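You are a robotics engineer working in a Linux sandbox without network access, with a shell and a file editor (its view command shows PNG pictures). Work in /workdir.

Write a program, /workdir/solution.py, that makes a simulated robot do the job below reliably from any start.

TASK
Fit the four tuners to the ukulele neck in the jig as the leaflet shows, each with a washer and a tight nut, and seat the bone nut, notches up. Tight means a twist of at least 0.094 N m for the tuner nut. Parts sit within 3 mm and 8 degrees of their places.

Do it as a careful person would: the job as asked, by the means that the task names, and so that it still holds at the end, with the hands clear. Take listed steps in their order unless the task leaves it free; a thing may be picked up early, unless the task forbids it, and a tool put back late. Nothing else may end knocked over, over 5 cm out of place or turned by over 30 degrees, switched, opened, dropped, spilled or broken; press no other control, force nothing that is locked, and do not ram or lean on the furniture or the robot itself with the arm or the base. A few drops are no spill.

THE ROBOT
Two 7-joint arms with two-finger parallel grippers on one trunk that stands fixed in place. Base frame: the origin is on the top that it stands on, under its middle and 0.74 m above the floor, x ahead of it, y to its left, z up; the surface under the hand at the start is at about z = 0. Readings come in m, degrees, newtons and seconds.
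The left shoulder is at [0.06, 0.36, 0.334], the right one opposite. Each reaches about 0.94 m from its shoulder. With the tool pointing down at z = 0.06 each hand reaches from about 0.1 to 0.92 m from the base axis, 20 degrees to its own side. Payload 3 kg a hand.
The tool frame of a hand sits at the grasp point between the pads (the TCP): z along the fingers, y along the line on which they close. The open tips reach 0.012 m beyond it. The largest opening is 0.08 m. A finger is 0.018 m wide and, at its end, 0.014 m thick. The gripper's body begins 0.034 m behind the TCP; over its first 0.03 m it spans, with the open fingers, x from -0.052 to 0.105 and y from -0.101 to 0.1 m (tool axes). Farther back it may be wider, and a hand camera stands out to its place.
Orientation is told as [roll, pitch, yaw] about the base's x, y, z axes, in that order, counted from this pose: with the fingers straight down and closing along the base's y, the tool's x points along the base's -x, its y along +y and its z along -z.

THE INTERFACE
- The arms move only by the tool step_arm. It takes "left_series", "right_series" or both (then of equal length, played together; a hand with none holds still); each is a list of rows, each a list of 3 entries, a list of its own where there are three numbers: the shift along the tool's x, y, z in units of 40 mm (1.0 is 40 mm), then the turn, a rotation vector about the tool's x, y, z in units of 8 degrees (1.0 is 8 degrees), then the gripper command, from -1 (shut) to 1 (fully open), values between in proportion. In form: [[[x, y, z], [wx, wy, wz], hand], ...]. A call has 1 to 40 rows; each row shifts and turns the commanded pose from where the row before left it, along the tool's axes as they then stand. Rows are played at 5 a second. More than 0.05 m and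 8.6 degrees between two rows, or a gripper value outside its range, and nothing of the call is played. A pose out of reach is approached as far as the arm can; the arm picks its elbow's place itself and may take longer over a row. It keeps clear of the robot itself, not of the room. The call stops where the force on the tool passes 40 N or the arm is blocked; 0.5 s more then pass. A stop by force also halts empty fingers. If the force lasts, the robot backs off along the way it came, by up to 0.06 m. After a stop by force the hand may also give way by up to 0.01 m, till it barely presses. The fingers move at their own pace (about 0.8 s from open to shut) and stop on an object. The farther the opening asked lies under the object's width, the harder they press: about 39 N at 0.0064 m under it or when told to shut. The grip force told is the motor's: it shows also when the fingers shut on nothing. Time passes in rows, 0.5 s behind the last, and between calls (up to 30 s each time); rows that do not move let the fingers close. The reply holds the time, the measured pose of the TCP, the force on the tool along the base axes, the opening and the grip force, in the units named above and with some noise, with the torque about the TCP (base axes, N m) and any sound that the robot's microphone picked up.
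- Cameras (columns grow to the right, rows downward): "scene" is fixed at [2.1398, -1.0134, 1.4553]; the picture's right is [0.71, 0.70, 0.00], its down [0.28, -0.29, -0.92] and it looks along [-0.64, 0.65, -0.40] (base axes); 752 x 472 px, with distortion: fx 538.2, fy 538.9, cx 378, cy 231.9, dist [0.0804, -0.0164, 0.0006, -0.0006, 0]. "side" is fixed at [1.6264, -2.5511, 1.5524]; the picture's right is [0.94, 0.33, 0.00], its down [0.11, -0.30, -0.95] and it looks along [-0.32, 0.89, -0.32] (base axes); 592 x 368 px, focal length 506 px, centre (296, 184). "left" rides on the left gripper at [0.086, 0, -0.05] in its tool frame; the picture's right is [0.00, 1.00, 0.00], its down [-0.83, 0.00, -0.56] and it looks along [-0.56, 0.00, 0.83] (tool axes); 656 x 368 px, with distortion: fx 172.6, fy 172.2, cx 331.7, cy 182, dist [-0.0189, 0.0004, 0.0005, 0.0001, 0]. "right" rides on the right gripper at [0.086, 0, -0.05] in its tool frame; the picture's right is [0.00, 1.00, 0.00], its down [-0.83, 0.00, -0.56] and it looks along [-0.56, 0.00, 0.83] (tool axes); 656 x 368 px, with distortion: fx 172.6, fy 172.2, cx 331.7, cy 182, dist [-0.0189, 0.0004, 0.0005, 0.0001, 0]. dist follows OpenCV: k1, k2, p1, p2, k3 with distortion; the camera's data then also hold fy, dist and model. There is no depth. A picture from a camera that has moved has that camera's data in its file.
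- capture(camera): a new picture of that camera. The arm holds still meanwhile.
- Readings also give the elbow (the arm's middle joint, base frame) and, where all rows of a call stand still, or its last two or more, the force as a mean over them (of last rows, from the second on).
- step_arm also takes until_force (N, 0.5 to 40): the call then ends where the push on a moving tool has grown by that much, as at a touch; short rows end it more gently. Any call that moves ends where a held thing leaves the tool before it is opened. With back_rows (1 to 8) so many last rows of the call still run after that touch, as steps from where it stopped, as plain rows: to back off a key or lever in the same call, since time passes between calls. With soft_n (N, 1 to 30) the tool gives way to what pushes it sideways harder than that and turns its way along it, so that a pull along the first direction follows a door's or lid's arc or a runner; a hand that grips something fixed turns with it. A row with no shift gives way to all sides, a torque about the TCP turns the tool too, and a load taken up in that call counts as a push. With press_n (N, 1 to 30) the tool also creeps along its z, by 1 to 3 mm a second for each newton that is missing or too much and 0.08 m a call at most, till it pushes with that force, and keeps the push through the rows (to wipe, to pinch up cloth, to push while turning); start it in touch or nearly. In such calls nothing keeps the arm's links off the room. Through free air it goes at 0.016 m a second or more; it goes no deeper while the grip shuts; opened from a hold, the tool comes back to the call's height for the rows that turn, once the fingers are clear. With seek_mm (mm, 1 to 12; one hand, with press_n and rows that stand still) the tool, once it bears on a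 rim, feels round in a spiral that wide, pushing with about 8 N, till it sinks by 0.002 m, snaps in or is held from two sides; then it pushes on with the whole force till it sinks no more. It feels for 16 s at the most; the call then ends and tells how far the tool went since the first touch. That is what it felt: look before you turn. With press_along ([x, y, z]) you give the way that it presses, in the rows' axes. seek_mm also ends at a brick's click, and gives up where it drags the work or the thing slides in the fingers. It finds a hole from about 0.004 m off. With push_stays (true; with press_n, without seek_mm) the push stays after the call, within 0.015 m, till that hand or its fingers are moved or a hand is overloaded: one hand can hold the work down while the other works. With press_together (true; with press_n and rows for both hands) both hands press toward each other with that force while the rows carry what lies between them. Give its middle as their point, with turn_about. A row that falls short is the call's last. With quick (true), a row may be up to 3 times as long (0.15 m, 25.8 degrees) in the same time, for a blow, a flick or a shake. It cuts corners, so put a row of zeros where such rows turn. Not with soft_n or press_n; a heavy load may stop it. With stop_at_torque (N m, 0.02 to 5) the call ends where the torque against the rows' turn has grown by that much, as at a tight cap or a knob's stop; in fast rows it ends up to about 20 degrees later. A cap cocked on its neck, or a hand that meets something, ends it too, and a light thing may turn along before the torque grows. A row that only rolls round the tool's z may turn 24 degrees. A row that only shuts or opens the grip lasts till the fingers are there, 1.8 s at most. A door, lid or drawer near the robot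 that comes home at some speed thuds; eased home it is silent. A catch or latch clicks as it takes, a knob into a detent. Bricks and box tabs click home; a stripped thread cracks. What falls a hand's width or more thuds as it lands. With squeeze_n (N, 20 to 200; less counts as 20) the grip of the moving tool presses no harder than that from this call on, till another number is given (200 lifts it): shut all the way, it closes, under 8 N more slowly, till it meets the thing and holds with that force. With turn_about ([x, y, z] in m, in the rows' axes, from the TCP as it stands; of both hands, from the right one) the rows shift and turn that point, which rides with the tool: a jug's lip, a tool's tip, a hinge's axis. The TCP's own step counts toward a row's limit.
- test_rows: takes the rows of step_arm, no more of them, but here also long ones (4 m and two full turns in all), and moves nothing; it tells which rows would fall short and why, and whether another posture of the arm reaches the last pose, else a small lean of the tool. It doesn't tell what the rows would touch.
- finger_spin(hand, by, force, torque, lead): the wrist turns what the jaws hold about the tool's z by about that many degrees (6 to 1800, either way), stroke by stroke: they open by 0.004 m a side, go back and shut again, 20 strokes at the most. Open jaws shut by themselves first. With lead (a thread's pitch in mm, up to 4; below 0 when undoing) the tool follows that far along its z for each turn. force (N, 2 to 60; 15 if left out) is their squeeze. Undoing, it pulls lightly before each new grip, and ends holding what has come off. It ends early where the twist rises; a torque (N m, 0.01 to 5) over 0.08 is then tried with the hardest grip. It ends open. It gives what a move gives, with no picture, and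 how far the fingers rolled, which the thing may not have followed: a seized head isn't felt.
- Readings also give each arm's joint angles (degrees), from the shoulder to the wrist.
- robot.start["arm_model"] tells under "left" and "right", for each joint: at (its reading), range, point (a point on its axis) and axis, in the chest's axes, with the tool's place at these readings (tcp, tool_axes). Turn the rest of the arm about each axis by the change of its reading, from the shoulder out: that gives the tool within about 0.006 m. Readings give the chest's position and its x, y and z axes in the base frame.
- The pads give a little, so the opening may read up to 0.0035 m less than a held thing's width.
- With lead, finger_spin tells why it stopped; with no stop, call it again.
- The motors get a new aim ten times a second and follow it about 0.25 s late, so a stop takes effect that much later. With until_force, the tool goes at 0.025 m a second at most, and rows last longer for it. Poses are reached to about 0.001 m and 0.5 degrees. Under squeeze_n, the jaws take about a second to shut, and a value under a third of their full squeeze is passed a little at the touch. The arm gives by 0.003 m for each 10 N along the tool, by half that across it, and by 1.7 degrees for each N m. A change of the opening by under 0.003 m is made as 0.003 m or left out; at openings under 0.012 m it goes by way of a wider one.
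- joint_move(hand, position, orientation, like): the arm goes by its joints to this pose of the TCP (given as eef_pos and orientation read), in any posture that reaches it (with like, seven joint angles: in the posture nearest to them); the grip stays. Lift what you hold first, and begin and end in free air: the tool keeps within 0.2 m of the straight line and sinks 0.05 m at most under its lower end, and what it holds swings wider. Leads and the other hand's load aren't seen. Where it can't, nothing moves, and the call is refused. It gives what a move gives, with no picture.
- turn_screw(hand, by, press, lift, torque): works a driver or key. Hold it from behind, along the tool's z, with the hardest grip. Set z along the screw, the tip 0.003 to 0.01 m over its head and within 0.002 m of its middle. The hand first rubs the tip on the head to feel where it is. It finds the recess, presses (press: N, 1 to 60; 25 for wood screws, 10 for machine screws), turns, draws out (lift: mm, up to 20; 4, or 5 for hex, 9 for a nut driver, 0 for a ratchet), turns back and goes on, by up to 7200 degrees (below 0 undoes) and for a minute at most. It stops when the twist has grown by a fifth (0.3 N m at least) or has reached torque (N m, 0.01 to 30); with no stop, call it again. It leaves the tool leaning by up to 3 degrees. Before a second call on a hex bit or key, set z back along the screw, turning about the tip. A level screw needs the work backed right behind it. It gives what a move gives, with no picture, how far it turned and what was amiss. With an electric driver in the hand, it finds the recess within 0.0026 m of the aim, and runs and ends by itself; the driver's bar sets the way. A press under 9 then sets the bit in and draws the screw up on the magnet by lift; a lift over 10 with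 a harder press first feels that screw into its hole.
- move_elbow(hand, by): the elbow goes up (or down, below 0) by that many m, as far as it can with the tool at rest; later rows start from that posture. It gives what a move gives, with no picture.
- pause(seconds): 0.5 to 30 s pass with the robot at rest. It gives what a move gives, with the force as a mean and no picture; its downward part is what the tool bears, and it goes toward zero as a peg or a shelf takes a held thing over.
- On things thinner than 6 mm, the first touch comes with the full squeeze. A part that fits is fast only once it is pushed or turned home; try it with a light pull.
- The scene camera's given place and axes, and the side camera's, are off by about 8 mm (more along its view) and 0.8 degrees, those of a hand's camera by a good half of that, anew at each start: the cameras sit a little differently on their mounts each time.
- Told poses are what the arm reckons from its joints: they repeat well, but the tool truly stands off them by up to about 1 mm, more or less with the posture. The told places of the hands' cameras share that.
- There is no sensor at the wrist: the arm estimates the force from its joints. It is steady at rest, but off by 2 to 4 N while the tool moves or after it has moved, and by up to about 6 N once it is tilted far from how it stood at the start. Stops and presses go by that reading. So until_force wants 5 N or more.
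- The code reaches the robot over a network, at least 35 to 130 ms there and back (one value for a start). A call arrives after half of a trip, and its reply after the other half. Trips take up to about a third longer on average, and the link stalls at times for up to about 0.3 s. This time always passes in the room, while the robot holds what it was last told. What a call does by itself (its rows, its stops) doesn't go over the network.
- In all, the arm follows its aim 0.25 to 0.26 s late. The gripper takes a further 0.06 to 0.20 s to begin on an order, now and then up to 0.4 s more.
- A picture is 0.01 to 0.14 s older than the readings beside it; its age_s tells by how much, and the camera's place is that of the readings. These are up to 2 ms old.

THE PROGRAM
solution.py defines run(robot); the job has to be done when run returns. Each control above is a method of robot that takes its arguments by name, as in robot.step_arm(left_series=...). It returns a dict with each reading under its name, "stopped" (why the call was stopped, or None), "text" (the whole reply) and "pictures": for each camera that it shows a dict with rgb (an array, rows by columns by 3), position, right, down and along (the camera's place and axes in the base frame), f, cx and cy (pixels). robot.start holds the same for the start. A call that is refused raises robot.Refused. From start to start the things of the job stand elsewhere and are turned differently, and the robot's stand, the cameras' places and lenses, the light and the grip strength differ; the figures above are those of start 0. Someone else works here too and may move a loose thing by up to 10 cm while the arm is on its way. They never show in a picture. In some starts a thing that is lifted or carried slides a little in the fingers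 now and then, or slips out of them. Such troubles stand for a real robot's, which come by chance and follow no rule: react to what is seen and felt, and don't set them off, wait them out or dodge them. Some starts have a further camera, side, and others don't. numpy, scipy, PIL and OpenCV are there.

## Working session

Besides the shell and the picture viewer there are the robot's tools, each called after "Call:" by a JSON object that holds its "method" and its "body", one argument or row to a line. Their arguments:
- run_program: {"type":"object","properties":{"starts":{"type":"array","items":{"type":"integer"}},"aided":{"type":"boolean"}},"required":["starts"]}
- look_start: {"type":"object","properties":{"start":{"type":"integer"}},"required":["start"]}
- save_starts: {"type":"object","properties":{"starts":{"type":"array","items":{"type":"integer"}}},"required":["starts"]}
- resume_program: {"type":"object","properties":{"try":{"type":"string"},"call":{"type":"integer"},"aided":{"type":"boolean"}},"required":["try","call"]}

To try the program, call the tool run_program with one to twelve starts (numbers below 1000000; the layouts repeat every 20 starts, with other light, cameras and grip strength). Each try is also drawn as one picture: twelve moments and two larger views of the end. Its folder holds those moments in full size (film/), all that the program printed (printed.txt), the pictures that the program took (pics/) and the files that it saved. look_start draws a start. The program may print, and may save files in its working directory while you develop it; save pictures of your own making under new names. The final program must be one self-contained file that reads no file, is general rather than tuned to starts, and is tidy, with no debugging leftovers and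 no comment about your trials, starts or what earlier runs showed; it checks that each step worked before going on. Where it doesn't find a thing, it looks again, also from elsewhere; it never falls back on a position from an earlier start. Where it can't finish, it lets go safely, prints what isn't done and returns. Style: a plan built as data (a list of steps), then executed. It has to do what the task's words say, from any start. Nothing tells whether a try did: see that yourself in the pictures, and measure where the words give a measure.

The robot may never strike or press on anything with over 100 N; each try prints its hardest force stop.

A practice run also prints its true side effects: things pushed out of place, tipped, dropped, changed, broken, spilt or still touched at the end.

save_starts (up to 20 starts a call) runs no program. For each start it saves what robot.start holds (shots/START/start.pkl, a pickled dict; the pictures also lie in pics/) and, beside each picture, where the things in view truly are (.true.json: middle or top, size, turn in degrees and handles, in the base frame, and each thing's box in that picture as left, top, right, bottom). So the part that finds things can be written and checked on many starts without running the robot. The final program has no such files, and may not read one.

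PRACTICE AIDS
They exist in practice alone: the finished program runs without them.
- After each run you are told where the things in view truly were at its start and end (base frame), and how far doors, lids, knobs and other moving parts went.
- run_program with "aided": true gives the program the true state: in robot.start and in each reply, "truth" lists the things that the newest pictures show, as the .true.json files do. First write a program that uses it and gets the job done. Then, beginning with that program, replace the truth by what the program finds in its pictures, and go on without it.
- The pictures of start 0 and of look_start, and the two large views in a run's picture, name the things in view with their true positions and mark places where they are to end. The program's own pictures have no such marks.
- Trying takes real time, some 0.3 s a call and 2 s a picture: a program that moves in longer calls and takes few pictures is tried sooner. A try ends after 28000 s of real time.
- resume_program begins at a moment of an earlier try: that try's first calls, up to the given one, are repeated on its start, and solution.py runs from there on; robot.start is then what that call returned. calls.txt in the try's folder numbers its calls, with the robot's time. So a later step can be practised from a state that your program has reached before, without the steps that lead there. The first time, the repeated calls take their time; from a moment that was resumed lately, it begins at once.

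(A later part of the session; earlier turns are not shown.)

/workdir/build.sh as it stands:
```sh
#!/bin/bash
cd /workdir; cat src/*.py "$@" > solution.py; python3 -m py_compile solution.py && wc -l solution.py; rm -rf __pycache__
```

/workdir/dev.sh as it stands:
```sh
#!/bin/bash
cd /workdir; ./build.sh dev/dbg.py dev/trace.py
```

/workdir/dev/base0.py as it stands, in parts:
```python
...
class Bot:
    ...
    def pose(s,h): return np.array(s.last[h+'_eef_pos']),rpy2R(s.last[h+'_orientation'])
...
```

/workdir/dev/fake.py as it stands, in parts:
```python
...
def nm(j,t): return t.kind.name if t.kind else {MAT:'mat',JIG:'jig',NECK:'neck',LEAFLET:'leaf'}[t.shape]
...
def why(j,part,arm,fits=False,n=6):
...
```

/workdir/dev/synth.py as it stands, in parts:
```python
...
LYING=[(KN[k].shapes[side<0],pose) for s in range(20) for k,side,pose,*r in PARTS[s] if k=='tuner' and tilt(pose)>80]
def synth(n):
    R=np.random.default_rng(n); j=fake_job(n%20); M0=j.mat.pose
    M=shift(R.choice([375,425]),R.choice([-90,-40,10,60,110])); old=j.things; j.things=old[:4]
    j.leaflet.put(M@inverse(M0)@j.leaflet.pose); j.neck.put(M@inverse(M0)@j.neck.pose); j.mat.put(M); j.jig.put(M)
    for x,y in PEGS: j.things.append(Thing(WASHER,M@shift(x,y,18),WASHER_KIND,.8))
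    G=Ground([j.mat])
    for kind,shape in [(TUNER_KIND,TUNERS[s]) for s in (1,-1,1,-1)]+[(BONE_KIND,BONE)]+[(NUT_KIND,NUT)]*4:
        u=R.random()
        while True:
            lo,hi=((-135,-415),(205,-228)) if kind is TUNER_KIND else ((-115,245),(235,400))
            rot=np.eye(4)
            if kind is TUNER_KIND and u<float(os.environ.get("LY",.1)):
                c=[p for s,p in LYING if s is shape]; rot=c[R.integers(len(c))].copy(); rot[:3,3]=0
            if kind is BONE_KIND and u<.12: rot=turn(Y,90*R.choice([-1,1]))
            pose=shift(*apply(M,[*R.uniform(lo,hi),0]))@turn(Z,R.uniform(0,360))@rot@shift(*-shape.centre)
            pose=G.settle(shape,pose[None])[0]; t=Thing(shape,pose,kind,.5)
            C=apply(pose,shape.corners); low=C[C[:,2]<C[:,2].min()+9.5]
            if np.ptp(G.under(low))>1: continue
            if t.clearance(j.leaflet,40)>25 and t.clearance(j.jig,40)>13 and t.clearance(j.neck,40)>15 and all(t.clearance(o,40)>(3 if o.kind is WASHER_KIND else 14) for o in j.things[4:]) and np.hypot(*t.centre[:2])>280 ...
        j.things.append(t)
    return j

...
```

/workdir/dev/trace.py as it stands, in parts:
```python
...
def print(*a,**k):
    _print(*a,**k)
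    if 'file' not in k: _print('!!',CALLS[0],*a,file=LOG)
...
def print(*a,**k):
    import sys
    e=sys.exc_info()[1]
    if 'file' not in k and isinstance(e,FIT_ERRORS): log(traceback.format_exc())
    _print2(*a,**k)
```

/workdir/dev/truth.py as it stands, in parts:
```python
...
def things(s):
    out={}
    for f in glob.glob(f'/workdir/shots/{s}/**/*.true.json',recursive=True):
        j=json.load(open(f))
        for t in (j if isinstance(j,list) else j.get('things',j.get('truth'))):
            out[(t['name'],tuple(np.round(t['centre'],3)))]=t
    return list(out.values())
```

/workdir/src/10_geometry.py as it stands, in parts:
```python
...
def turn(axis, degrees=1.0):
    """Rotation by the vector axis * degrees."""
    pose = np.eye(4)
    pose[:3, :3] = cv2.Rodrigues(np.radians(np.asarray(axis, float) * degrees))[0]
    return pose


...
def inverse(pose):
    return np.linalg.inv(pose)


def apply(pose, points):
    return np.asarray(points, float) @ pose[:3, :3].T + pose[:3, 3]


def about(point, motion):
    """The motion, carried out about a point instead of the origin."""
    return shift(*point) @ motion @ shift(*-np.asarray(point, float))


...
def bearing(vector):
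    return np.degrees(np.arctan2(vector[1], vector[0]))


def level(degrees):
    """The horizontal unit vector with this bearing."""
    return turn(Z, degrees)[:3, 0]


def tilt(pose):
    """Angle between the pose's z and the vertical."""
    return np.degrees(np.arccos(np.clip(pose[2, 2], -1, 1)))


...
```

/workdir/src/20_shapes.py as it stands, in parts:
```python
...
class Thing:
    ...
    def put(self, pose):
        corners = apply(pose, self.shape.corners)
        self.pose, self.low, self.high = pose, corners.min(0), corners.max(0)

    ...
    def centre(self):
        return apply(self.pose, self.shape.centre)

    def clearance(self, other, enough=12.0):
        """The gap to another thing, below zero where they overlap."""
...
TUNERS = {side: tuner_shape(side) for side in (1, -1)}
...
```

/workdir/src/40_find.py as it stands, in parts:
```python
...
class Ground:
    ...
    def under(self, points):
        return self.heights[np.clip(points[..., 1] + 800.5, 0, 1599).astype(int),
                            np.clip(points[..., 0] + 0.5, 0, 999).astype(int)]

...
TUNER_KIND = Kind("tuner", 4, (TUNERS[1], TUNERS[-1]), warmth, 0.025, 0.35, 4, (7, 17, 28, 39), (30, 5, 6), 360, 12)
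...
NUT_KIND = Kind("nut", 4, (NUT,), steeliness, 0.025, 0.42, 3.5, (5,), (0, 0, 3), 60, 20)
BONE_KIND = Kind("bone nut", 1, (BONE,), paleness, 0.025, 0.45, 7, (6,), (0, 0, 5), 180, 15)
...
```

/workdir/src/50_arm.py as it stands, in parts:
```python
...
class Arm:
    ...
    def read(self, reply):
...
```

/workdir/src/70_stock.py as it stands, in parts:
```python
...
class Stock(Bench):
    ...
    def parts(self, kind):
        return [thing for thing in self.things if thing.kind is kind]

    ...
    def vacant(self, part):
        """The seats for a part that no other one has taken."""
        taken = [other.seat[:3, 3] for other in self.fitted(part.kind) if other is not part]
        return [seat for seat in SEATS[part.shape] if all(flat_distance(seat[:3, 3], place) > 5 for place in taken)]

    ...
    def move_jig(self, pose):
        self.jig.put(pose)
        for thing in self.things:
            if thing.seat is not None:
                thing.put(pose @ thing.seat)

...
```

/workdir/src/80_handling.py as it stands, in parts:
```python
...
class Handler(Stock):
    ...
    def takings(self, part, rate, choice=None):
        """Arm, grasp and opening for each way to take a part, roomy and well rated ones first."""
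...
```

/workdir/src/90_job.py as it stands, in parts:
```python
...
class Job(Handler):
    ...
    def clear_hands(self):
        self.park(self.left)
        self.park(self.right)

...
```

```bash
cd /workdir && cat > dev/x.py <<'E'
import sys; sys.argv=sys.argv[:1]
exec(open('/workdir/dev/synth.py').read())
for s,x,y in ((201,-134,-301),(213,-125,-331),(226,-119,-267),(239,-16,-403),(235,-101,-248)):
    j=synth(s); j.clear_hands(); M=inverse(j.mat.pose)
    p=min(j.parts(TUNER_KIND),key=lambda t:np.hypot(*(apply(M,t.centre)[:2]-(x,y))))
    for t in j.parts(TUNER_KIND):
        if t is not p: t.seat=j.vacant(t)[0]
    j.move_jig(j.jig.pose)
    print(s,p.centre.round(),'post',round(bearing(p.pose[:3,2])),'knob',round(bearing(p.pose[:3,0])),'xz %.2f yz %.2f'%(p.pose[2,0],p.pose[2,1]*(1 if p.shape is TUNERS[1] else -1)),[(nm(j,t),round(t.clearance(p,60))) for t in j.things if t is not p and t.clearance(p,60)<60],len(list(j.takings(p,lambda *_:0))))
    why(j,p,j.right,False,3)
print([( 'xz %.2f yz %.2f'%(p[2,0],p[2,1]*(1 if s is TUNERS[1] else -1)),apply(p,s.centre).round()) for s,p in LYING])
E
LY=.35 OMP_NUM_THREADS=1 python3 dev/x.py
```

```text
201 [ 241. -191.   10.] post -116 knob -26 xz 0.10 yz -0.99 [('mat', 11)] 33
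   ((1.2, 'fing', 'tuner'), np.True_, 'tilt 9 yaw -26 w5.6 wr 224 j7 56')
   ((1.2, 'fing', 'tuner'), np.True_, 'tilt 9 yaw -206 w5.6 wr 224 j7 -124')
   ((1.2, 'fing', 'tuner'), np.True_, 'tilt 6 yaw -26 w5.6 wr 208 j7 76')
   ((1.2, 'fing', 'table'), np.False_, 'tilt 13 yaw 64 w7.7 wr 176 j7 -42')
   ((1.2, 'fing', 'table'), np.False_, 'tilt 13 yaw -116 w7.7 wr 176 j7 -222')
   ((1.1, 'fing', 'tuner'), np.False_, 'tilt 9 yaw 64 w7.7 wr 193 j7 -31')
213 [ 250. -271.   10.] post -114 knob -24 xz 0.10 yz -0.99 [('mat', 5)] 0
   ((-2.8, 'fing', 'mat'), np.True_, 'tilt 9 yaw -24 w5.6 wr 199 j7 39')
   ((-2.8, 'fing', 'mat'), np.True_, 'tilt 9 yaw -204 w5.6 wr 199 j7 -141')
   ((-2.9, 'fing', 'mat'), np.True_, 'tilt 26 yaw -28 w5.6 wr 221 j7 21')
   ((1.2, 'fing', 'table'), np.False_, 'tilt 13 yaw 66 w7.7 wr 154 j7 -66')
   ((1.2, 'fing', 'table'), np.False_, 'tilt 13 yaw -114 w7.7 wr 154 j7 114')
   ((1.1, 'fing', 'tuner'), np.False_, 'tilt 9 yaw 66 w7.7 wr 170 j7 -49')
226 [ 306. -207.   10.] post 108 knob -162 xz 0.10 yz -0.99 [('mat', 0), ('leaf', 34), ('jig', 45)] 0
   ((-1.3, 'fing', 'mat'), np.True_, 'tilt 9 yaw -252 w7.7 wr 222 j7 -74')
   ((-1.4, 'hand', 'leaf'), np.True_, 'tilt 9 yaw -252 w7.7 wr 223 j7 -72')
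   ((-1.6, 'fing', 'table'), np.True_, 'tilt 24 yaw -252 w7.7 wr 213 j7 -54')
   ((-3.4, 'fing', 'table'), np.False_, 'tilt 22 yaw -158 w5.6 wr 199 j7 -210')
   ((-4.9, 'fing', 'table'), np.False_, 'tilt 31 yaw 27 w5.6 wr 195 j7 -62')
   ((-4.9, 'fing', 'table'), np.False_, 'tilt 31 yaw -153 w5.6 wr 195 j7 118')
239 [ 409. -493.    7.] post -131 knob 139 xz 0.06 yz -0.97 [('mat', 10)] 0
   ((-0.4, 'fing', 'tuner'), np.True_, 'tilt 12 yaw -43 w5.6 wr 267 j7 28')
   ((-0.4, 'fing', 'tuner'), np.True_, 'tilt 12 yaw -223 w5.6 wr 267 j7 -152')
   ((-0.8, 'fing', 'tuner'), np.True_, 'tilt 15 yaw 49 w7.7 wr 318 j7 -87')
   ((-14.7, 'hand', 'table'), np.False_, 'tilt 36 yaw -217 w5.6 wr 261 j7 -212')
   ((-23.7, 'hand', 'table'), np.False_, 'tilt 36 yaw -217 w5.6 wr 265 j7 -211')
   ((-32.0, 'hand', 'table'), np.False_, 'tilt 43 yaw -211 w5.6 wr 260 j7 122')
235 [ 324. -238.   12.] post -39 knob 51 xz -0.00 yz 1.00 [('mat', 1), ('leaf', 26), ('jig', 32), ('tuner', 58)] 0
   ((0.0, 'fing', 'table'), np.True_, 'tilt 15 yaw -219 w7.7 wr 199 j7 -135')
   ((-0.7, 'fing', 'table'), np.True_, 'tilt 18 yaw -39 w7.7 wr 209 j7 32')
   ((-0.7, 'fing', 'table'), np.True_, 'tilt 18 yaw -219 w7.7 wr 209 j7 -148')
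   ((-19.9, 'hand', 'leaf'), np.False_, 'tilt 25 yaw -123 w5.6 wr 238 j7 121')
   ((-21.0, 'hand', 'leaf'), np.False_, 'tilt 20 yaw -129 w5.6 wr 269 j7 -222')
   ((-21.0, 'hand', 'leaf'), np.False_, 'tilt 20 yaw -129 w5.6 wr 269 j7 -222')
[('xz 0.10 yz -0.99', array([ 492., -392.,   11.])), ('xz -0.00 yz 1.00', array([ 243., -322.,   12.])), ('xz -0.00 yz 1.00', array([ 497., -443.,   12.])), ('xz 0.06 yz -0.97', array([ 489., -390.,    7.])), ('xz -0.00 yz 1.00', array([ 477., -397.,   12.])), ('xz -0.00 yz 1.00', array([ 360., -285.,   12.]))]
```

```bash
cd /workdir && python3 - <<'E'
s=open('dev/synth.py').read()
s=s.replace('''def synth(n):''','''def rest(G,shape,pose,R):
    pts=shape.skeleton; com=np.array([6,0,10.]) if shape in TUNERS.values() else shape.centre
    def height(P): 
        W=pts@P[:,:3,:3].transpose(0,2,1)+P[:,None,:3,3]; lift=(G.under(W)-W[...,2]).max(1); P=P.copy(); P[:,2,3]+=lift; return P,(P@np.r_[com,1])[:,2]
    P,h=height(pose[None]); pose,h=P[0],h[0]
    for it in range(60):
        c=apply(pose,com); a=R.uniform(0,360)
        P,H=height(np.array([about(c,turn(level(a+b),d))@pose for b in range(0,360,30) for d in (.5,3)]))
        if H.min()>h-.003: break
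        pose,h=P[H.argmin()],H.min()
    return pose
def synth(n):''')
s=s.replace('''            if np.ptp(G.under(low))>1: continue
''','''            if np.ptp(G.under(low))>1:
                if not os.environ.get('EDGE'): continue
                pose=rest(G,shape,pose,R); t.put(pose)
''')
s=s.replace("if kind is BONE_KIND and u<.12: rot=turn(Y,90*R.choice([-1,1]))","if kind is BONE_KIND and u<.12: rot=turn(Y,90*R.choice([-1,1,-1,1,2]))\n            if kind is NUT_KIND and u<.03: rot=turn(X,90)")
open('dev/synth.py','w').write(s)
E
cat > dev/x.py <<'E'
import sys; sys.argv=sys.argv[:1]
exec(open('/workdir/dev/synth.py').read())
T={}
for s in range(25):
    for t in synth(s).things[8:]: T.setdefault(t.kind.name,[]).append(round(tilt(t.pose)))
for k,v in T.items(): print(k,len(v),sorted(x for x in v if x>3))
E
EDGE=1 LY=.07 OMP_NUM_THREADS=1 python3 dev/x.py; mkdir -p /tmp/syn && rm -rf /tmp/syn/* && cp -r src /tmp/syn/ && (EDGE=1 LY=.07 OMP_NUM_THREADS=1 nohup nice python3 dev/synth.py 'range(1000,1300)' > v/synth1.txt 2>&1 &) ; sleep 5; ./dev.sh
```

```text
tuner 100 [4, 9, 9, 10, 12, 12, 12, 16, 18, 18, 19, 21, 27, 27, 89, 90, 90, 90, 90, 90]
bone nut 25 [17, 27, 62, 90, 90, 90, 90]
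nut 100 [7, 20, 24, 48, 90]
2306 solution.py
```

Call:
{"method": "run_program", "body": {
  "starts": [113,114,115,116,117,118,119,120,127,128,136,137],
  "aided": true
}}

```text
start 113: the program ran to its end; ended at 1576 s after 781 calls; force stops 0; side effects: none; picture: runs/043_start113/film.png
truly, at the start (base frame, m): ukulele tuner middle [0.625, -0.275, 0.032], turned 93.0 degrees; ukulele tuner middle [0.56, -0.351, 0.032], turned -3.0 degrees; ukulele tuner middle [0.508, -0.425, 0.025], turned 158.0 degrees; ukulele tuner middle [0.451, -0.336, 0.032], turned -73.0 degrees; ukulele neck middle [0.59, -0.038, 0.038], turned 90.0 degrees; brass tuner washer middle [0.425, 0.218, 0.019], turned 90.0 degrees; brass tuner washer middle [0.425, 0.264, 0.019], turned 90.0 degrees; brass tuner washer middle [0.379, 0.218, 0.019], turned 90.0 degrees; brass tuner washer middle [0.379, 0.264, 0.019], turned 90.0 degrees; white bone nut middle [0.485, 0.323, 0.014], turned -4.0 degrees; tuner nut middle [0.647, 0.256, 0.013], turned -26.0 degrees; tuner nut middle [0.349, 0.283, 0.013], turned 160.0 degrees; tuner nut middle [0.605, 0.331, 0.003], turned 149.0 degrees; ukulele board middle [0.495, -0.04, 0.024], turned 90.0 degrees; maple neck jig middle [0.425, -0.04, 0.033], turned 90.0 degrees
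truly, at the end (base frame, m): ukulele tuner middle [0.457, -0.212, 0.069], turned 88.0 degrees; ukulele tuner middle [0.457, -0.166, 0.069], turned 87.0 degrees; ukulele tuner middle [0.392, -0.21, 0.069], turned 89.0 degrees; ukulele tuner middle [0.392, -0.164, 0.069], turned 87.0 degrees; ukulele neck middle [0.426, -0.038, 0.05], turned 89.0 degrees; brass tuner washer middle [0.443, -0.167, 0.073], turned 59.0 degrees; brass tuner washer middle [0.443, -0.213, 0.073], turned 53.0 degrees; brass tuner washer middle [0.406, -0.167, 0.073], turned 85.0 degrees; brass tuner washer middle [0.405, -0.212, 0.073], turned 58.0 degrees; white bone nut middle [0.426, -0.128, 0.078], turned -91.0 degrees; tuner nut middle [0.443, -0.167, 0.077], turned 30.0 degrees; tuner nut middle [0.405, -0.213, 0.077], turned -86.0 degrees; tuner nut middle [0.443, -0.213, 0.077], turned 93.0 degrees; tuner nut middle [0.405, -0.167, 0.077], turned 92.0 degrees
truly, parts that move: brown carton left bottom flap turns from 90 (shut) to 0 (open) degrees: -1.1 at the start, -1.1 to -1.1 on the way, -1.1 at the end; brown carton right bottom flap turns from 90 (shut) to 0 (open) degrees: 1 at the start, 1 to 1 on the way, 1 at the end
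The tuners, washers, nuts and the bone nut are fitted.

start 114: the program ran to its end; ended at 2142 s after 1058 calls; force stops 1, the hardest at 40 N; side effects: none; picture: runs/043_start114/film.png
truly, at the start (base frame, m): ukulele tuner middle [0.49, -0.39, 0.007], turned 88.0 degrees; ukulele tuner middle [0.454, -0.235, 0.032], turned -74.0 degrees; ukulele tuner middle [0.564, -0.314, 0.032], turned -116.0 degrees; ukulele tuner middle [0.38, -0.328, 0.032], turned 118.0 degrees; ukulele neck middle [0.59, 0.012, 0.038], turned 90.0 degrees; brass tuner washer middle [0.425, 0.268, 0.019], turned 90.0 degrees; brass tuner washer middle [0.425, 0.314, 0.019], turned 90.0 degrees; brass tuner washer middle [0.379, 0.268, 0.019], turned 90.0 degrees; brass tuner washer middle [0.379, 0.314, 0.019], turned 90.0 degrees; white bone nut middle [0.583, 0.336, 0.015], turned -87.0 degrees; tuner nut middle [0.315, 0.355, 0.003], turned -116.0 degrees; tuner nut middle [0.345, 0.288, 0.013], turned 88.0 degrees; tuner nut middle [0.496, 0.379, 0.003], turned -171.0 degrees; tuner nut middle [0.595, 0.368, 0.013], turned 123.0 degrees; maple neck jig middle [0.425, 0.01, 0.033], turned 90.0 degrees; ukulele board middle [0.495, 0.01, 0.024], turned 90.0 degrees
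truly, at the end (base frame, m): ukulele tuner middle [0.46, -0.162, 0.069], turned 88.0 degrees; ukulele tuner middle [0.46, -0.116, 0.069], turned 88.0 degrees; ukulele tuner middle [0.396, -0.161, 0.069], turned 88.0 degrees; ukulele tuner middle [0.395, -0.115, 0.069], turned 88.0 degrees; ukulele neck middle [0.427, 0.013, 0.05], turned 91.0 degrees; brass tuner washer middle [0.447, -0.117, 0.073], turned -41.0 degrees; brass tuner washer middle [0.409, -0.163, 0.073], turned 45.0 degrees; brass tuner washer middle [0.409, -0.117, 0.073], turned 96.0 degrees; brass tuner washer middle [0.447, -0.163, 0.073], turned -83.0 degrees; white bone nut middle [0.428, -0.078, 0.078], turned 91.0 degrees; tuner nut middle [0.447, -0.163, 0.077], turned 148.0 degrees; tuner nut middle [0.409, -0.117, 0.077], turned 31.0 degrees; tuner nut middle [0.447, -0.117, 0.077], turned 149.0 degrees; tuner nut middle [0.409, -0.163, 0.077], turned 93.0 degrees
truly, parts that move: brown carton left bottom flap turns from 90 (shut) to 0 (open) degrees: -1.1 at the start, -1.1 to -1.1 on the way, -1.1 at the end; brown carton right bottom flap turns from 90 (shut) to 0 (open) degrees: 1 at the start, 1 to 1 on the way, 1 at the end
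put on washer 2: the left arm was stopped on its way
put on washer 3: the left arm was stopped on its way
put on washer 3: the left arm was stopped on its way
put on washer 4: the jaws did not close on the part
put on washer 4: the left arm was stopped on its way
The tuners, washers, nuts and the bone nut are fitted.

start 115: the program ran to its end; ended at 1918 s after 896 calls; force stops 0; side effects: none; picture: runs/043_start115/film.png
truly, at the start (base frame, m): ukulele tuner middle [0.53, -0.361, 0.032], turned 165.0 degrees; ukulele tuner middle [0.606, -0.311, 0.032], turned -25.0 degrees; ukulele tuner middle [0.541, -0.305, 0.032], turned 72.0 degrees; ukulele tuner middle [0.438, -0.447, 0.022], turned 170.0 degrees; ukulele neck middle [0.59, -0.038, 0.038], turned 90.0 degrees; brass tuner washer middle [0.425, 0.218, 0.019], turned 90.0 degrees; brass tuner washer middle [0.425, 0.264, 0.019], turned 90.0 degrees; brass tuner washer middle [0.379, 0.218, 0.019], turned 90.0 degrees; brass tuner washer middle [0.379, 0.264, 0.019], turned 90.0 degrees; white bone nut middle [0.345, 0.28, 0.015], turned -34.0 degrees; tuner nut middle [0.595, 0.307, 0.013], turned 85.0 degrees; tuner nut middle [0.552, 0.286, 0.013], turned 31.0 degrees; tuner nut middle [0.624, 0.301, 0.013], turned -94.0 degrees; tuner nut middle [0.393, 0.23, 0.013], turned -76.0 degrees; maple neck jig middle [0.425, -0.04, 0.033], turned 90.0 degrees; ukulele board middle [0.495, -0.04, 0.024], turned 90.0 degrees
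truly, at the end (base frame, m): ukulele tuner middle [0.458, -0.164, 0.069], turned 88.0 degrees; ukulele tuner middle [0.459, -0.21, 0.069], turned 88.0 degrees; ukulele tuner middle [0.394, -0.163, 0.069], turned 88.0 degrees; ukulele tuner middle [0.394, -0.209, 0.069], turned 88.0 degrees; ukulele neck middle [0.426, -0.036, 0.05], turned 90.0 degrees; brass tuner washer middle [0.407, -0.165, 0.073], turned 48.0 degrees; brass tuner washer middle [0.407, -0.211, 0.073], turned -54.0 degrees; brass tuner washer middle [0.445, -0.165, 0.073], turned 101.0 degrees; brass tuner washer middle [0.445, -0.211, 0.073], turned 55.0 degrees; white bone nut middle [0.427, -0.126, 0.078], turned -90.0 degrees; tuner nut middle [0.407, -0.211, 0.077], turned -30.0 degrees; tuner nut middle [0.445, -0.211, 0.077], turned -39.0 degrees; tuner nut middle [0.407, -0.165, 0.077], turned -157.0 degrees; tuner nut middle [0.445, -0.165, 0.077], turned -91.0 degrees
truly, parts that move: brown carton left bottom flap turns from 90 (shut) to 0 (open) degrees: -1.1 at the start, -1.1 to -1.1 on the way, -1.1 at the end; brown carton right bottom flap turns from 90 (shut) to 0 (open) degrees: 1 at the start, 1 to 1 on the way, 1 at the end
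put in tuner 1: the part does not go into its place
put on washer 1: the left arm was stopped on its way
put on washer 1: the right arm was stopped on its way
The tuners, washers, nuts and the bone nut are fitted.

start 116: the program ran to its end; ended at 1739 s after 846 calls; force stops 0; side effects: none; picture: runs/043_start116/film.png
truly, at the start (base frame, m): ukulele tuner middle [0.468, -0.252, 0.032], turned -12.0 degrees; ukulele tuner middle [0.347, -0.377, 0.022], turned 148.0 degrees; ukulele tuner middle [0.4, -0.237, 0.032], turned 119.0 degrees; ukulele tuner middle [0.478, -0.397, 0.012], turned -110.0 degrees; ukulele neck middle [0.572, -0.092, 0.04], turned -91.0 degrees; brass tuner washer middle [0.425, 0.268, 0.019], turned 90.0 degrees; brass tuner washer middle [0.425, 0.314, 0.019], turned 90.0 degrees; brass tuner washer middle [0.379, 0.268, 0.019], turned 90.0 degrees; brass tuner washer middle [0.379, 0.314, 0.019], turned 90.0 degrees; white bone nut middle [0.623, 0.323, 0.015], turned 1.0 degrees; tuner nut middle [0.64, 0.258, 0.013], turned -5.0 degrees; tuner nut middle [0.394, 0.301, 0.013], turned -13.0 degrees; tuner nut middle [0.518, 0.335, 0.013], turned 131.0 degrees; tuner nut middle [0.45, 0.295, 0.013], turned 161.0 degrees; maple neck jig middle [0.425, 0.01, 0.033], turned 90.0 degrees; ukulele board middle [0.495, 0.01, 0.024], turned 90.0 degrees
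truly, at the end (base frame, m): ukulele tuner middle [0.459, -0.115, 0.069], turned 87.0 degrees; ukulele tuner middle [0.46, -0.161, 0.069], turned 88.0 degrees; ukulele tuner middle [0.395, -0.114, 0.069], turned 88.0 degrees; ukulele tuner middle [0.395, -0.16, 0.069], turned 89.0 degrees; ukulele neck middle [0.427, 0.014, 0.05], turned 90.0 degrees; brass tuner washer middle [0.408, -0.116, 0.073], turned 96.0 degrees; brass tuner washer middle [0.408, -0.162, 0.073], turned -7.0 degrees; brass tuner washer middle [0.446, -0.116, 0.073], turned 101.0 degrees; brass tuner washer middle [0.446, -0.161, 0.073], turned 25.0 degrees; white bone nut middle [0.428, -0.077, 0.078], turned -90.0 degrees; tuner nut middle [0.446, -0.116, 0.077], turned -97.0 degrees; tuner nut middle [0.446, -0.162, 0.077], turned -98.0 degrees; tuner nut middle [0.408, -0.116, 0.077], turned 31.0 degrees; tuner nut middle [0.408, -0.162, 0.077], turned 150.0 degrees
truly, parts that move: brown carton left bottom flap turns from 90 (shut) to 0 (open) degrees: -1.1 at the start, -1.1 to -1.1 on the way, -1.1 at the end; brown carton right bottom flap turns from 90 (shut) to 0 (open) degrees: 1 at the start, 1 to 1 on the way, 1 at the end
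put in tuner 3: the right arm was stopped on its way
put on washer 1: the washer is not seen in its place
The tuners, washers, nuts and the bone nut are fitted.

start 117: the program ran to its end; ended at 1695 s after 853 calls; force stops 0; side effects: none; picture: runs/043_start117/film.png
truly, at the start (base frame, m): ukulele tuner middle [0.445, -0.205, 0.032], turned 154.0 degrees; ukulele tuner middle [0.36, -0.286, 0.012], turned -65.0 degrees; ukulele tuner middle [0.575, -0.142, 0.032], turned -169.0 degrees; ukulele tuner middle [0.338, -0.195, 0.032], turned 165.0 degrees; ukulele neck middle [0.605, 0.178, 0.038], turned 92.0 degrees; brass tuner washer middle [0.425, 0.368, 0.019], turned 90.0 degrees; brass tuner washer middle [0.425, 0.414, 0.019], turned 90.0 degrees; brass tuner washer middle [0.379, 0.368, 0.019], turned 90.0 degrees; brass tuner washer middle [0.379, 0.414, 0.019], turned 90.0 degrees; white bone nut middle [0.659, 0.472, 0.003], turned 10.0 degrees; tuner nut middle [0.318, 0.437, 0.003], turned -25.0 degrees; tuner nut middle [0.52, 0.484, 0.003], turned -33.0 degrees; tuner nut middle [0.425, 0.426, 0.013], turned -161.0 degrees; tuner nut middle [0.49, 0.376, 0.013], turned -115.0 degrees; maple neck jig middle [0.425, 0.11, 0.033], turned 90.0 degrees; ukulele board middle [0.495, 0.11, 0.024], turned 90.0 degrees
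truly, at the end (base frame, m): ukulele tuner middle [0.46, -0.016, 0.069], turned 88.0 degrees; ukulele tuner middle [0.46, -0.062, 0.069], turned 88.0 degrees; ukulele tuner middle [0.395, -0.015, 0.069], turned 87.0 degrees; ukulele tuner middle [0.395, -0.061, 0.069], turned 88.0 degrees; ukulele neck middle [0.428, 0.112, 0.05], turned 90.0 degrees; white bone nut middle [0.429, 0.022, 0.078], turned -90.0 degrees; tuner nut middle [0.408, -0.018, 0.077], turned -92.0 degrees; tuner nut middle [0.446, -0.063, 0.077], turned 155.0 degrees; tuner nut middle [0.408, -0.064, 0.077], turned -142.0 degrees
truly, parts that move: brown carton left bottom flap turns from 90 (shut) to 0 (open) degrees: -1.1 at the start, -1.1 to -1.1 on the way, -1.1 at the end; brown carton right bottom flap turns from 90 (shut) to 0 (open) degrees: 1 at the start, 1 to 1 on the way, 1 at the end
The tuners, washers, nuts and the bone nut are fitted.

start 118: the program ran to its end; ended at 822 s after 796 calls; force stops 0; side effects: none; picture: runs/043_start118/film.png
truly, at the start (base frame, m): ukulele tuner middle [0.461, -0.431, 0.022], turned 131.0 degrees; ukulele tuner middle [0.516, -0.27, 0.032], turned -89.0 degrees; ukulele tuner middle [0.547, -0.326, 0.032], turned 57.0 degrees; ukulele tuner middle [0.298, -0.442, 0.022], turned 93.0 degrees; ukulele neck middle [0.54, -0.038, 0.038], turned 90.0 degrees; brass tuner washer middle [0.375, 0.218, 0.019], turned 90.0 degrees; white bone nut middle [0.495, 0.315, 0.015], turned 52.0 degrees; tuner nut middle [0.357, 0.214, 0.013], turned 42.0 degrees; tuner nut middle [0.563, 0.285, 0.013], turned -42.0 degrees; tuner nut middle [0.593, 0.233, 0.013], turned 16.0 degrees; maple neck jig middle [0.375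, -0.04, 0.033], turned 90.0 degrees; ukulele board middle [0.445, -0.04, 0.024], turned 90.0 degrees; ukulele leaflet middle [0.168, -0.016, 0.133], turned 91.0 degrees
truly, at the end (base frame, m): ukulele tuner middle [0.407, -0.211, 0.069], turned 91.0 degrees; ukulele tuner middle [0.407, -0.165, 0.069], turned 90.0 degrees; ukulele tuner middle [0.343, -0.165, 0.069], turned 90.0 degrees; ukulele tuner middle [0.343, -0.211, 0.069], turned 89.0 degrees; ukulele neck middle [0.375, -0.038, 0.05], turned 90.0 degrees; brass tuner washer middle [0.394, -0.213, 0.073], turned 79.0 degrees; brass tuner washer middle [0.505, 0.248, 0.011], turned 137.0 degrees; brass tuner washer middle [0.394, -0.167, 0.073], turned 19.0 degrees; brass tuner washer middle [0.357, -0.213, 0.073], turned 42.0 degrees; white bone nut middle [0.495, 0.315, 0.015], turned 52.0 degrees; tuner nut middle [0.445, 0.261, 0.013], turned -15.0 degrees; tuner nut middle [0.563, 0.285, 0.013], turned -42.0 degrees; tuner nut middle [0.393, 0.311, 0.013], turned 135.0 degrees; tuner nut middle [0.593, 0.233, 0.013], turned 16.0 degrees
truly, parts that move: brown carton left bottom flap turns from 90 (shut) to 0 (open) degrees: -1.1 at the start, -1.1 to -1.1 on the way, -1.1 at the end; brown carton right bottom flap turns from 90 (shut) to 0 (open) degrees: 1 at the start, 1 to 1 on the way, 1 at the end
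put on washer 4: no free way for the left arm
put on washer 4: no free way for the left arm
put on washer 4: no free way for the left arm
put on washer 4: no free way for the left arm
put on washer 4: no free way for the left arm
put on washer 4: the part did not come up with the jaws
Not done: put on washer 4; screw on and tighten nut 1; screw on and tighten nut 2; screw on and tighten nut 3; screw on and tighten nut 4; seat the bone nut

start 119: the program ran to its end; ended at 1446 s after 699 calls; force stops 0; side effects: none; picture: runs/043_start119/film.png
truly, at the start (base frame, m): ukulele tuner middle [0.466, -0.29, 0.032], turned 36.0 degrees; ukulele tuner middle [0.529, -0.268, 0.032], turned 100.0 degrees; ukulele tuner middle [0.386, -0.341, 0.032], turned -45.0 degrees; ukulele tuner middle [0.45, -0.401, 0.022], turned 95.0 degrees; ukulele neck middle [0.59, 0.012, 0.038], turned 90.0 degrees; brass tuner washer middle [0.425, 0.268, 0.019], turned 90.0 degrees; brass tuner washer middle [0.425, 0.314, 0.019], turned 90.0 degrees; white bone nut middle [0.638, 0.298, 0.015], turned -46.0 degrees; tuner nut middle [0.457, 0.407, 0.003], turned -110.0 degrees; tuner nut middle [0.599, 0.261, 0.013], turned 59.0 degrees; tuner nut middle [0.633, 0.394, 0.003], turned -154.0 degrees; tuner nut middle [0.424, 0.341, 0.013], turned -112.0 degrees; maple neck jig middle [0.425, 0.01, 0.033], turned 90.0 degrees; ukulele board middle [0.495, 0.01, 0.024], turned 90.0 degrees
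truly, at the end (base frame, m): ukulele tuner middle [0.457, -0.115, 0.069], turned 89.0 degrees; ukulele tuner middle [0.457, -0.162, 0.069], turned 88.0 degrees; ukulele tuner middle [0.393, -0.114, 0.069], turned 88.0 degrees; ukulele tuner middle [0.393, -0.16, 0.069], turned 88.0 degrees; ukulele neck middle [0.426, 0.013, 0.05], turned 90.0 degrees; brass tuner washer middle [0.406, -0.117, 0.073], turned 68.0 degrees; brass tuner washer middle [0.444, -0.163, 0.073], turned 43.0 degrees; brass tuner washer middle [0.444, -0.117, 0.073], turned 96.0 degrees; brass tuner washer middle [0.406, -0.162, 0.073], turned 53.0 degrees; white bone nut middle [0.426, -0.077, 0.078], turned -90.0 degrees; tuner nut middle [0.406, -0.163, 0.077], turned 155.0 degrees; tuner nut middle [0.444, -0.117, 0.077], turned -25.0 degrees; tuner nut middle [0.406, -0.117, 0.077], turned 154.0 degrees; tuner nut middle [0.444, -0.163, 0.077], turned -145.0 degrees
truly, parts that move: brown carton left bottom flap turns from 90 (shut) to 0 (open) degrees: -1.1 at the start, -1.1 to -1.1 on the way, -1.1 at the end; brown carton right bottom flap turns from 90 (shut) to 0 (open) degrees: 1 at the start, 1 to 1 on the way, 1 at the end
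The tuners, washers, nuts and the bone nut are fitted.

start 120: the program ran to its end; ended at 2216 s after 1323 calls; force stops 0; side effects: none; picture: runs/043_start120/film.png
truly, at the start (base frame, m): ukulele tuner middle [0.54, -0.286, 0.032], turned -97.0 degrees; ukulele tuner middle [0.374, -0.408, 0.027], turned 167.0 degrees; ukulele tuner middle [0.327, -0.306, 0.032], turned 10.0 degrees; ukulele tuner middle [0.532, -0.384, 0.032], turned -155.0 degrees; ukulele neck middle [0.54, -0.038, 0.038], turned 90.0 degrees; brass tuner washer middle [0.375, 0.218, 0.019], turned 90.0 degrees; brass tuner washer middle [0.375, 0.264, 0.019], turned 90.0 degrees; brass tuner washer middle [0.329, 0.218, 0.019], turned 90.0 degrees; brass tuner washer middle [0.329, 0.264, 0.019], turned 90.0 degrees; white bone nut middle [0.462, 0.306, 0.015], turned 114.0 degrees; tuner nut middle [0.39, 0.262, 0.013], turned -144.0 degrees; tuner nut middle [0.449, 0.212, 0.013], turned 171.0 degrees; tuner nut middle [0.587, 0.224, 0.013], turned 150.0 degrees; tuner nut middle [0.574, 0.317, 0.013], turned 43.0 degrees; ukulele board middle [0.445, -0.04, 0.024], turned 90.0 degrees; maple neck jig middle [0.375, -0.04, 0.033], turned 90.0 degrees
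truly, at the end (base frame, m): ukulele tuner middle [0.407, -0.166, 0.069], turned 89.0 degrees; ukulele tuner middle [0.407, -0.212, 0.069], turned 87.0 degrees; ukulele tuner middle [0.342, -0.211, 0.069], turned 88.0 degrees; ukulele tuner middle [0.343, -0.165, 0.069], turned 87.0 degrees; ukulele neck middle [0.375, -0.037, 0.05], turned 90.0 degrees; brass tuner washer middle [0.393, -0.167, 0.073], turned 89.0 degrees; white bone nut middle [0.462, 0.306, 0.015], turned 114.0 degrees; tuner nut middle [0.451, -0.166, 0.013], turned -174.0 degrees; tuner nut middle [0.394, -0.213, 0.077], turned 151.0 degrees; tuner nut middle [0.356, -0.167, 0.077], turned 65.0 degrees; tuner nut middle [0.356, -0.213, 0.077], turned -57.0 degrees
truly, parts that move: brown carton left bottom flap turns from 90 (shut) to 0 (open) degrees: -1.1 at the start, -1.1 to -1.1 on the way, -1.1 at the end; brown carton right bottom flap turns from 90 (shut) to 0 (open) degrees: 1 at the start, 1 to 1 on the way, 1 at the end
screw on and tighten nut 4: the left arm was stopped on its way
screw on and tighten nut 4: there is no room to take hold of the part
screw on and tighten nut 4: there is no room to take hold of the part
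screw on and tighten nut 4: there is no room to take hold of the part
screw on and tighten nut 4: no loose nut was found
screw on and tighten nut 4: no loose nut was found
Not done: screw on and tighten nut 4; seat the bone nut

start 127: the program ran to its end; ended at 1575 s after 760 calls; force stops 0; side effects: none; picture: runs/043_start127/film.png
truly, at the start (base frame, m): ukulele tuner middle [0.567, -0.347, 0.032], turned 8.0 degrees; ukulele tuner middle [0.332, -0.34, 0.032], turned -81.0 degrees; ukulele tuner middle [0.428, -0.367, 0.026], turned 140.0 degrees; ukulele tuner middle [0.352, -0.239, 0.032], turned 42.0 degrees; ukulele neck middle [0.608, 0.048, 0.023], turned 108.0 degrees; brass tuner washer middle [0.425, 0.268, 0.019], turned 90.0 degrees; brass tuner washer middle [0.425, 0.314, 0.019], turned 90.0 degrees; brass tuner washer middle [0.379, 0.268, 0.019], turned 90.0 degrees; brass tuner washer middle [0.379, 0.314, 0.019], turned 90.0 degrees; white bone nut middle [0.365, 0.354, 0.015], turned -31.0 degrees; tuner nut middle [0.406, 0.354, 0.013], turned -65.0 degrees; tuner nut middle [0.505, 0.342, 0.013], turned -178.0 degrees; ukulele board middle [0.495, 0.01, 0.024], turned 90.0 degrees; maple neck jig middle [0.425, 0.01, 0.033], turned 90.0 degrees
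truly, at the end (base frame, m): ukulele tuner middle [0.458, -0.115, 0.069], turned 88.0 degrees; ukulele tuner middle [0.458, -0.161, 0.069], turned 88.0 degrees; ukulele tuner middle [0.394, -0.16, 0.069], turned 88.0 degrees; ukulele tuner middle [0.394, -0.114, 0.069], turned 87.0 degrees; ukulele neck middle [0.426, 0.013, 0.05], turned 90.0 degrees; brass tuner washer middle [0.407, -0.117, 0.073], turned 78.0 degrees; brass tuner washer middle [0.407, -0.162, 0.073], turned 11.0 degrees; brass tuner washer middle [0.445, -0.163, 0.073], turned 13.0 degrees; brass tuner washer middle [0.445, -0.117, 0.073], turned 48.0 degrees; white bone nut middle [0.425, -0.078, 0.078], turned -90.0 degrees; tuner nut middle [0.445, -0.163, 0.077], turned -143.0 degrees; tuner nut middle [0.445, -0.117, 0.077], turned -145.0 degrees; tuner nut middle [0.407, -0.117, 0.077], turned 33.0 degrees; tuner nut middle [0.407, -0.163, 0.077], turned 94.0 degrees
truly, parts that move: brown carton left bottom flap turns from 90 (shut) to 0 (open) degrees: -1.1 at the start, -1.1 to -1.1 on the way, -1.1 at the end; brown carton right bottom flap turns from 90 (shut) to 0 (open) degrees: 1 at the start, 1 to 1 on the way, 1 at the end
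The tuners, washers, nuts and the bone nut are fitted.

start 128: the program ran to its end; ended at 1748 s after 850 calls; force stops 0; side effects: none; picture: runs/043_start128/film.png
truly, at the start (base frame, m): ukulele tuner middle [0.243, -0.321, 0.012], turned -129.0 degrees; ukulele tuner middle [0.404, -0.294, 0.032], turned 75.0 degrees; ukulele tuner middle [0.51, -0.319, 0.032], turned -32.0 degrees; ukulele tuner middle [0.402, -0.426, 0.022], turned -51.0 degrees; ukulele neck middle [0.54, -0.038, 0.038], turned 90.0 degrees; brass tuner washer middle [0.375, 0.218, 0.019], turned 90.0 degrees; brass tuner washer middle [0.375, 0.264, 0.019], turned 90.0 degrees; brass tuner washer middle [0.329, 0.218, 0.019], turned 90.0 degrees; brass tuner washer middle [0.329, 0.264, 0.019], turned 90.0 degrees; white bone nut middle [0.301, 0.335, 0.01], turned -23.0 degrees; tuner nut middle [0.447, 0.249, 0.013], turned -174.0 degrees; tuner nut middle [0.517, 0.272, 0.013], turned 179.0 degrees; tuner nut middle [0.583, 0.319, 0.013], turned 40.0 degrees; tuner nut middle [0.314, 0.244, 0.013], turned -18.0 degrees; maple neck jig middle [0.375, -0.04, 0.033], turned 90.0 degrees; ukulele board middle [0.445, -0.04, 0.024], turned 90.0 degrees
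truly, at the end (base frame, m): ukulele tuner middle [0.405, -0.211, 0.069], turned 87.0 degrees; ukulele tuner middle [0.405, -0.165, 0.069], turned 88.0 degrees; ukulele tuner middle [0.341, -0.164, 0.069], turned 87.0 degrees; ukulele tuner middle [0.341, -0.21, 0.069], turned 87.0 degrees; ukulele neck middle [0.374, -0.037, 0.05], turned 89.0 degrees; brass tuner washer middle [0.354, -0.166, 0.073], turned 74.0 degrees; brass tuner washer middle [0.391, -0.212, 0.073], turned 46.0 degrees; brass tuner washer middle [0.392, -0.166, 0.073], turned 74.0 degrees; brass tuner washer middle [0.354, -0.212, 0.073], turned 145.0 degrees; white bone nut middle [0.374, -0.128, 0.078], turned 89.0 degrees; tuner nut middle [0.354, -0.166, 0.077], turned 123.0 degrees; tuner nut middle [0.354, -0.212, 0.077], turned 63.0 degrees; tuner nut middle [0.392, -0.166, 0.077], turned -28.0 degrees; tuner nut middle [0.392, -0.212, 0.077], turned -27.0 degrees
truly, parts that move: brown carton right bottom flap turns from 90 (shut) to 0 (open) degrees: 1 at the start, 1 to 1 on the way, 1 at the end; brown carton left bottom flap turns from 90 (shut) to 0 (open) degrees: -1.1 at the start, -1.1 to -1.1 on the way, -1.1 at the end
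put on washer 2: the left arm was stopped on its way
The tuners, washers, nuts and the bone nut are fitted.

start 136: the program ran to its end; ended at 2060 s after 1225 calls; force stops 0; side effects: uk jig was pushed out of place; picture: runs/043_start136/film.png
truly, at the start (base frame, m): ukulele tuner middle [0.468, -0.252, 0.032], turned -12.0 degrees; ukulele tuner middle [0.347, -0.377, 0.022], turned 148.0 degrees; ukulele tuner middle [0.4, -0.237, 0.032], turned 119.0 degrees; ukulele tuner middle [0.478, -0.396, 0.012], turned -110.0 degrees; ukulele neck middle [0.572, -0.092, 0.04], turned -91.0 degrees; brass tuner washer middle [0.425, 0.268, 0.019], turned 90.0 degrees; brass tuner washer middle [0.425, 0.314, 0.019], turned 90.0 degrees; brass tuner washer middle [0.379, 0.268, 0.019], turned 90.0 degrees; brass tuner washer middle [0.379, 0.314, 0.019], turned 90.0 degrees; white bone nut middle [0.623, 0.323, 0.015], turned 2.0 degrees; tuner nut middle [0.64, 0.258, 0.013], turned -5.0 degrees; tuner nut middle [0.394, 0.301, 0.013], turned -13.0 degrees; tuner nut middle [0.518, 0.335, 0.013], turned 131.0 degrees; tuner nut middle [0.45, 0.295, 0.013], turned 161.0 degrees; ukulele board middle [0.495, 0.01, 0.024], turned 90.0 degrees; maple neck jig middle [0.425, 0.01, 0.033], turned 90.0 degrees
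truly, at the end (base frame, m): ukulele tuner middle [0.546, -0.193, 0.069], turned 108.0 degrees; ukulele tuner middle [0.562, -0.237, 0.069], turned 107.0 degrees; ukulele tuner middle [0.485, -0.214, 0.069], turned 108.0 degrees; ukulele tuner middle [0.5, -0.257, 0.069], turned 107.0 degrees; ukulele neck middle [0.473, -0.084, 0.05], turned 109.0 degrees; brass tuner washer middle [0.549, -0.242, 0.073], turned -14.0 degrees; brass tuner washer middle [0.513, -0.255, 0.073], turned 19.0 degrees; brass tuner washer middle [0.498, -0.212, 0.073], turned 82.0 degrees; brass tuner washer middle [0.533, -0.199, 0.073], turned 40.0 degrees; white bone nut middle [0.503, -0.169, 0.078], turned -71.0 degrees; tuner nut middle [0.549, -0.242, 0.077], turned -96.0 degrees; tuner nut middle [0.498, -0.212, 0.077], turned -95.0 degrees; tuner nut middle [0.534, -0.199, 0.077], turned 26.0 degrees; tuner nut middle [0.514, -0.255, 0.077], turned 27.0 degrees
truly, parts that move: brown carton left bottom flap turns from 90 (shut) to 0 (open) degrees: -1.1 at the start, -1.1 to -1.1 on the way, -1.1 at the end; brown carton right bottom flap turns from 90 (shut) to 0 (open) degrees: 1 at the start, 1 to 1 on the way, 1 at the end
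lower the neck over the posts: the right arm was stopped on its way
lower the neck over the posts: the jig is not where it was
lower the neck over the posts: the neck's head is not seen where it should be
The tuners, washers, nuts and the bone nut are fitted.

start 137: the program ran to its end; ended at 1998 s after 1056 calls; force stops 0; side effects: none; picture: runs/043_start137/film.png
truly, at the start (base frame, m): ukulele tuner middle [0.445, -0.205, 0.032], turned 154.0 degrees; ukulele tuner middle [0.36, -0.286, 0.012], turned -65.0 degrees; ukulele tuner middle [0.575, -0.142, 0.032], turned -169.0 degrees; ukulele tuner middle [0.338, -0.195, 0.032], turned 165.0 degrees; ukulele neck middle [0.605, 0.178, 0.038], turned 92.0 degrees; brass tuner washer middle [0.425, 0.368, 0.019], turned 90.0 degrees; brass tuner washer middle [0.425, 0.414, 0.019], turned 90.0 degrees; brass tuner washer middle [0.379, 0.368, 0.019], turned 90.0 degrees; brass tuner washer middle [0.379, 0.414, 0.019], turned 90.0 degrees; white bone nut middle [0.659, 0.472, 0.003], turned 10.0 degrees; tuner nut middle [0.318, 0.437, 0.003], turned -25.0 degrees; tuner nut middle [0.52, 0.485, 0.003], turned -33.0 degrees; tuner nut middle [0.425, 0.426, 0.013], turned -161.0 degrees; tuner nut middle [0.49, 0.376, 0.013], turned -115.0 degrees; ukulele board middle [0.495, 0.11, 0.024], turned 90.0 degrees; maple neck jig middle [0.425, 0.11, 0.033], turned 90.0 degrees
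truly, at the end (base frame, m): ukulele tuner middle [0.456, -0.016, 0.069], turned 87.0 degrees; ukulele tuner middle [0.455, -0.062, 0.069], turned 87.0 degrees; ukulele tuner middle [0.391, -0.014, 0.069], turned 87.0 degrees; ukulele tuner middle [0.391, -0.06, 0.069], turned 87.0 degrees; ukulele neck middle [0.426, 0.113, 0.05], turned 89.0 degrees; white bone nut middle [0.423, 0.022, 0.078], turned 89.0 degrees; tuner nut middle [0.442, -0.017, 0.077], turned -146.0 degrees; tuner nut middle [0.404, -0.017, 0.077], turned -87.0 degrees; tuner nut middle [0.442, -0.063, 0.077], turned 136.0 degrees; tuner nut middle [0.404, -0.063, 0.077], turned 153.0 degrees
truly, parts that move: brown carton right bottom flap turns from 90 (shut) to 0 (open) degrees: 1 at the start, 1 to 1 on the way, 1 at the end; brown carton left bottom flap turns from 90 (shut) to 0 (open) degrees: -1.1 at the start, -1.1 to -1.1 on the way, -1.1 at the end
seat the bone nut: the jaws met something on their way down
The tuners, washers, nuts and the bone nut are fitted.
```

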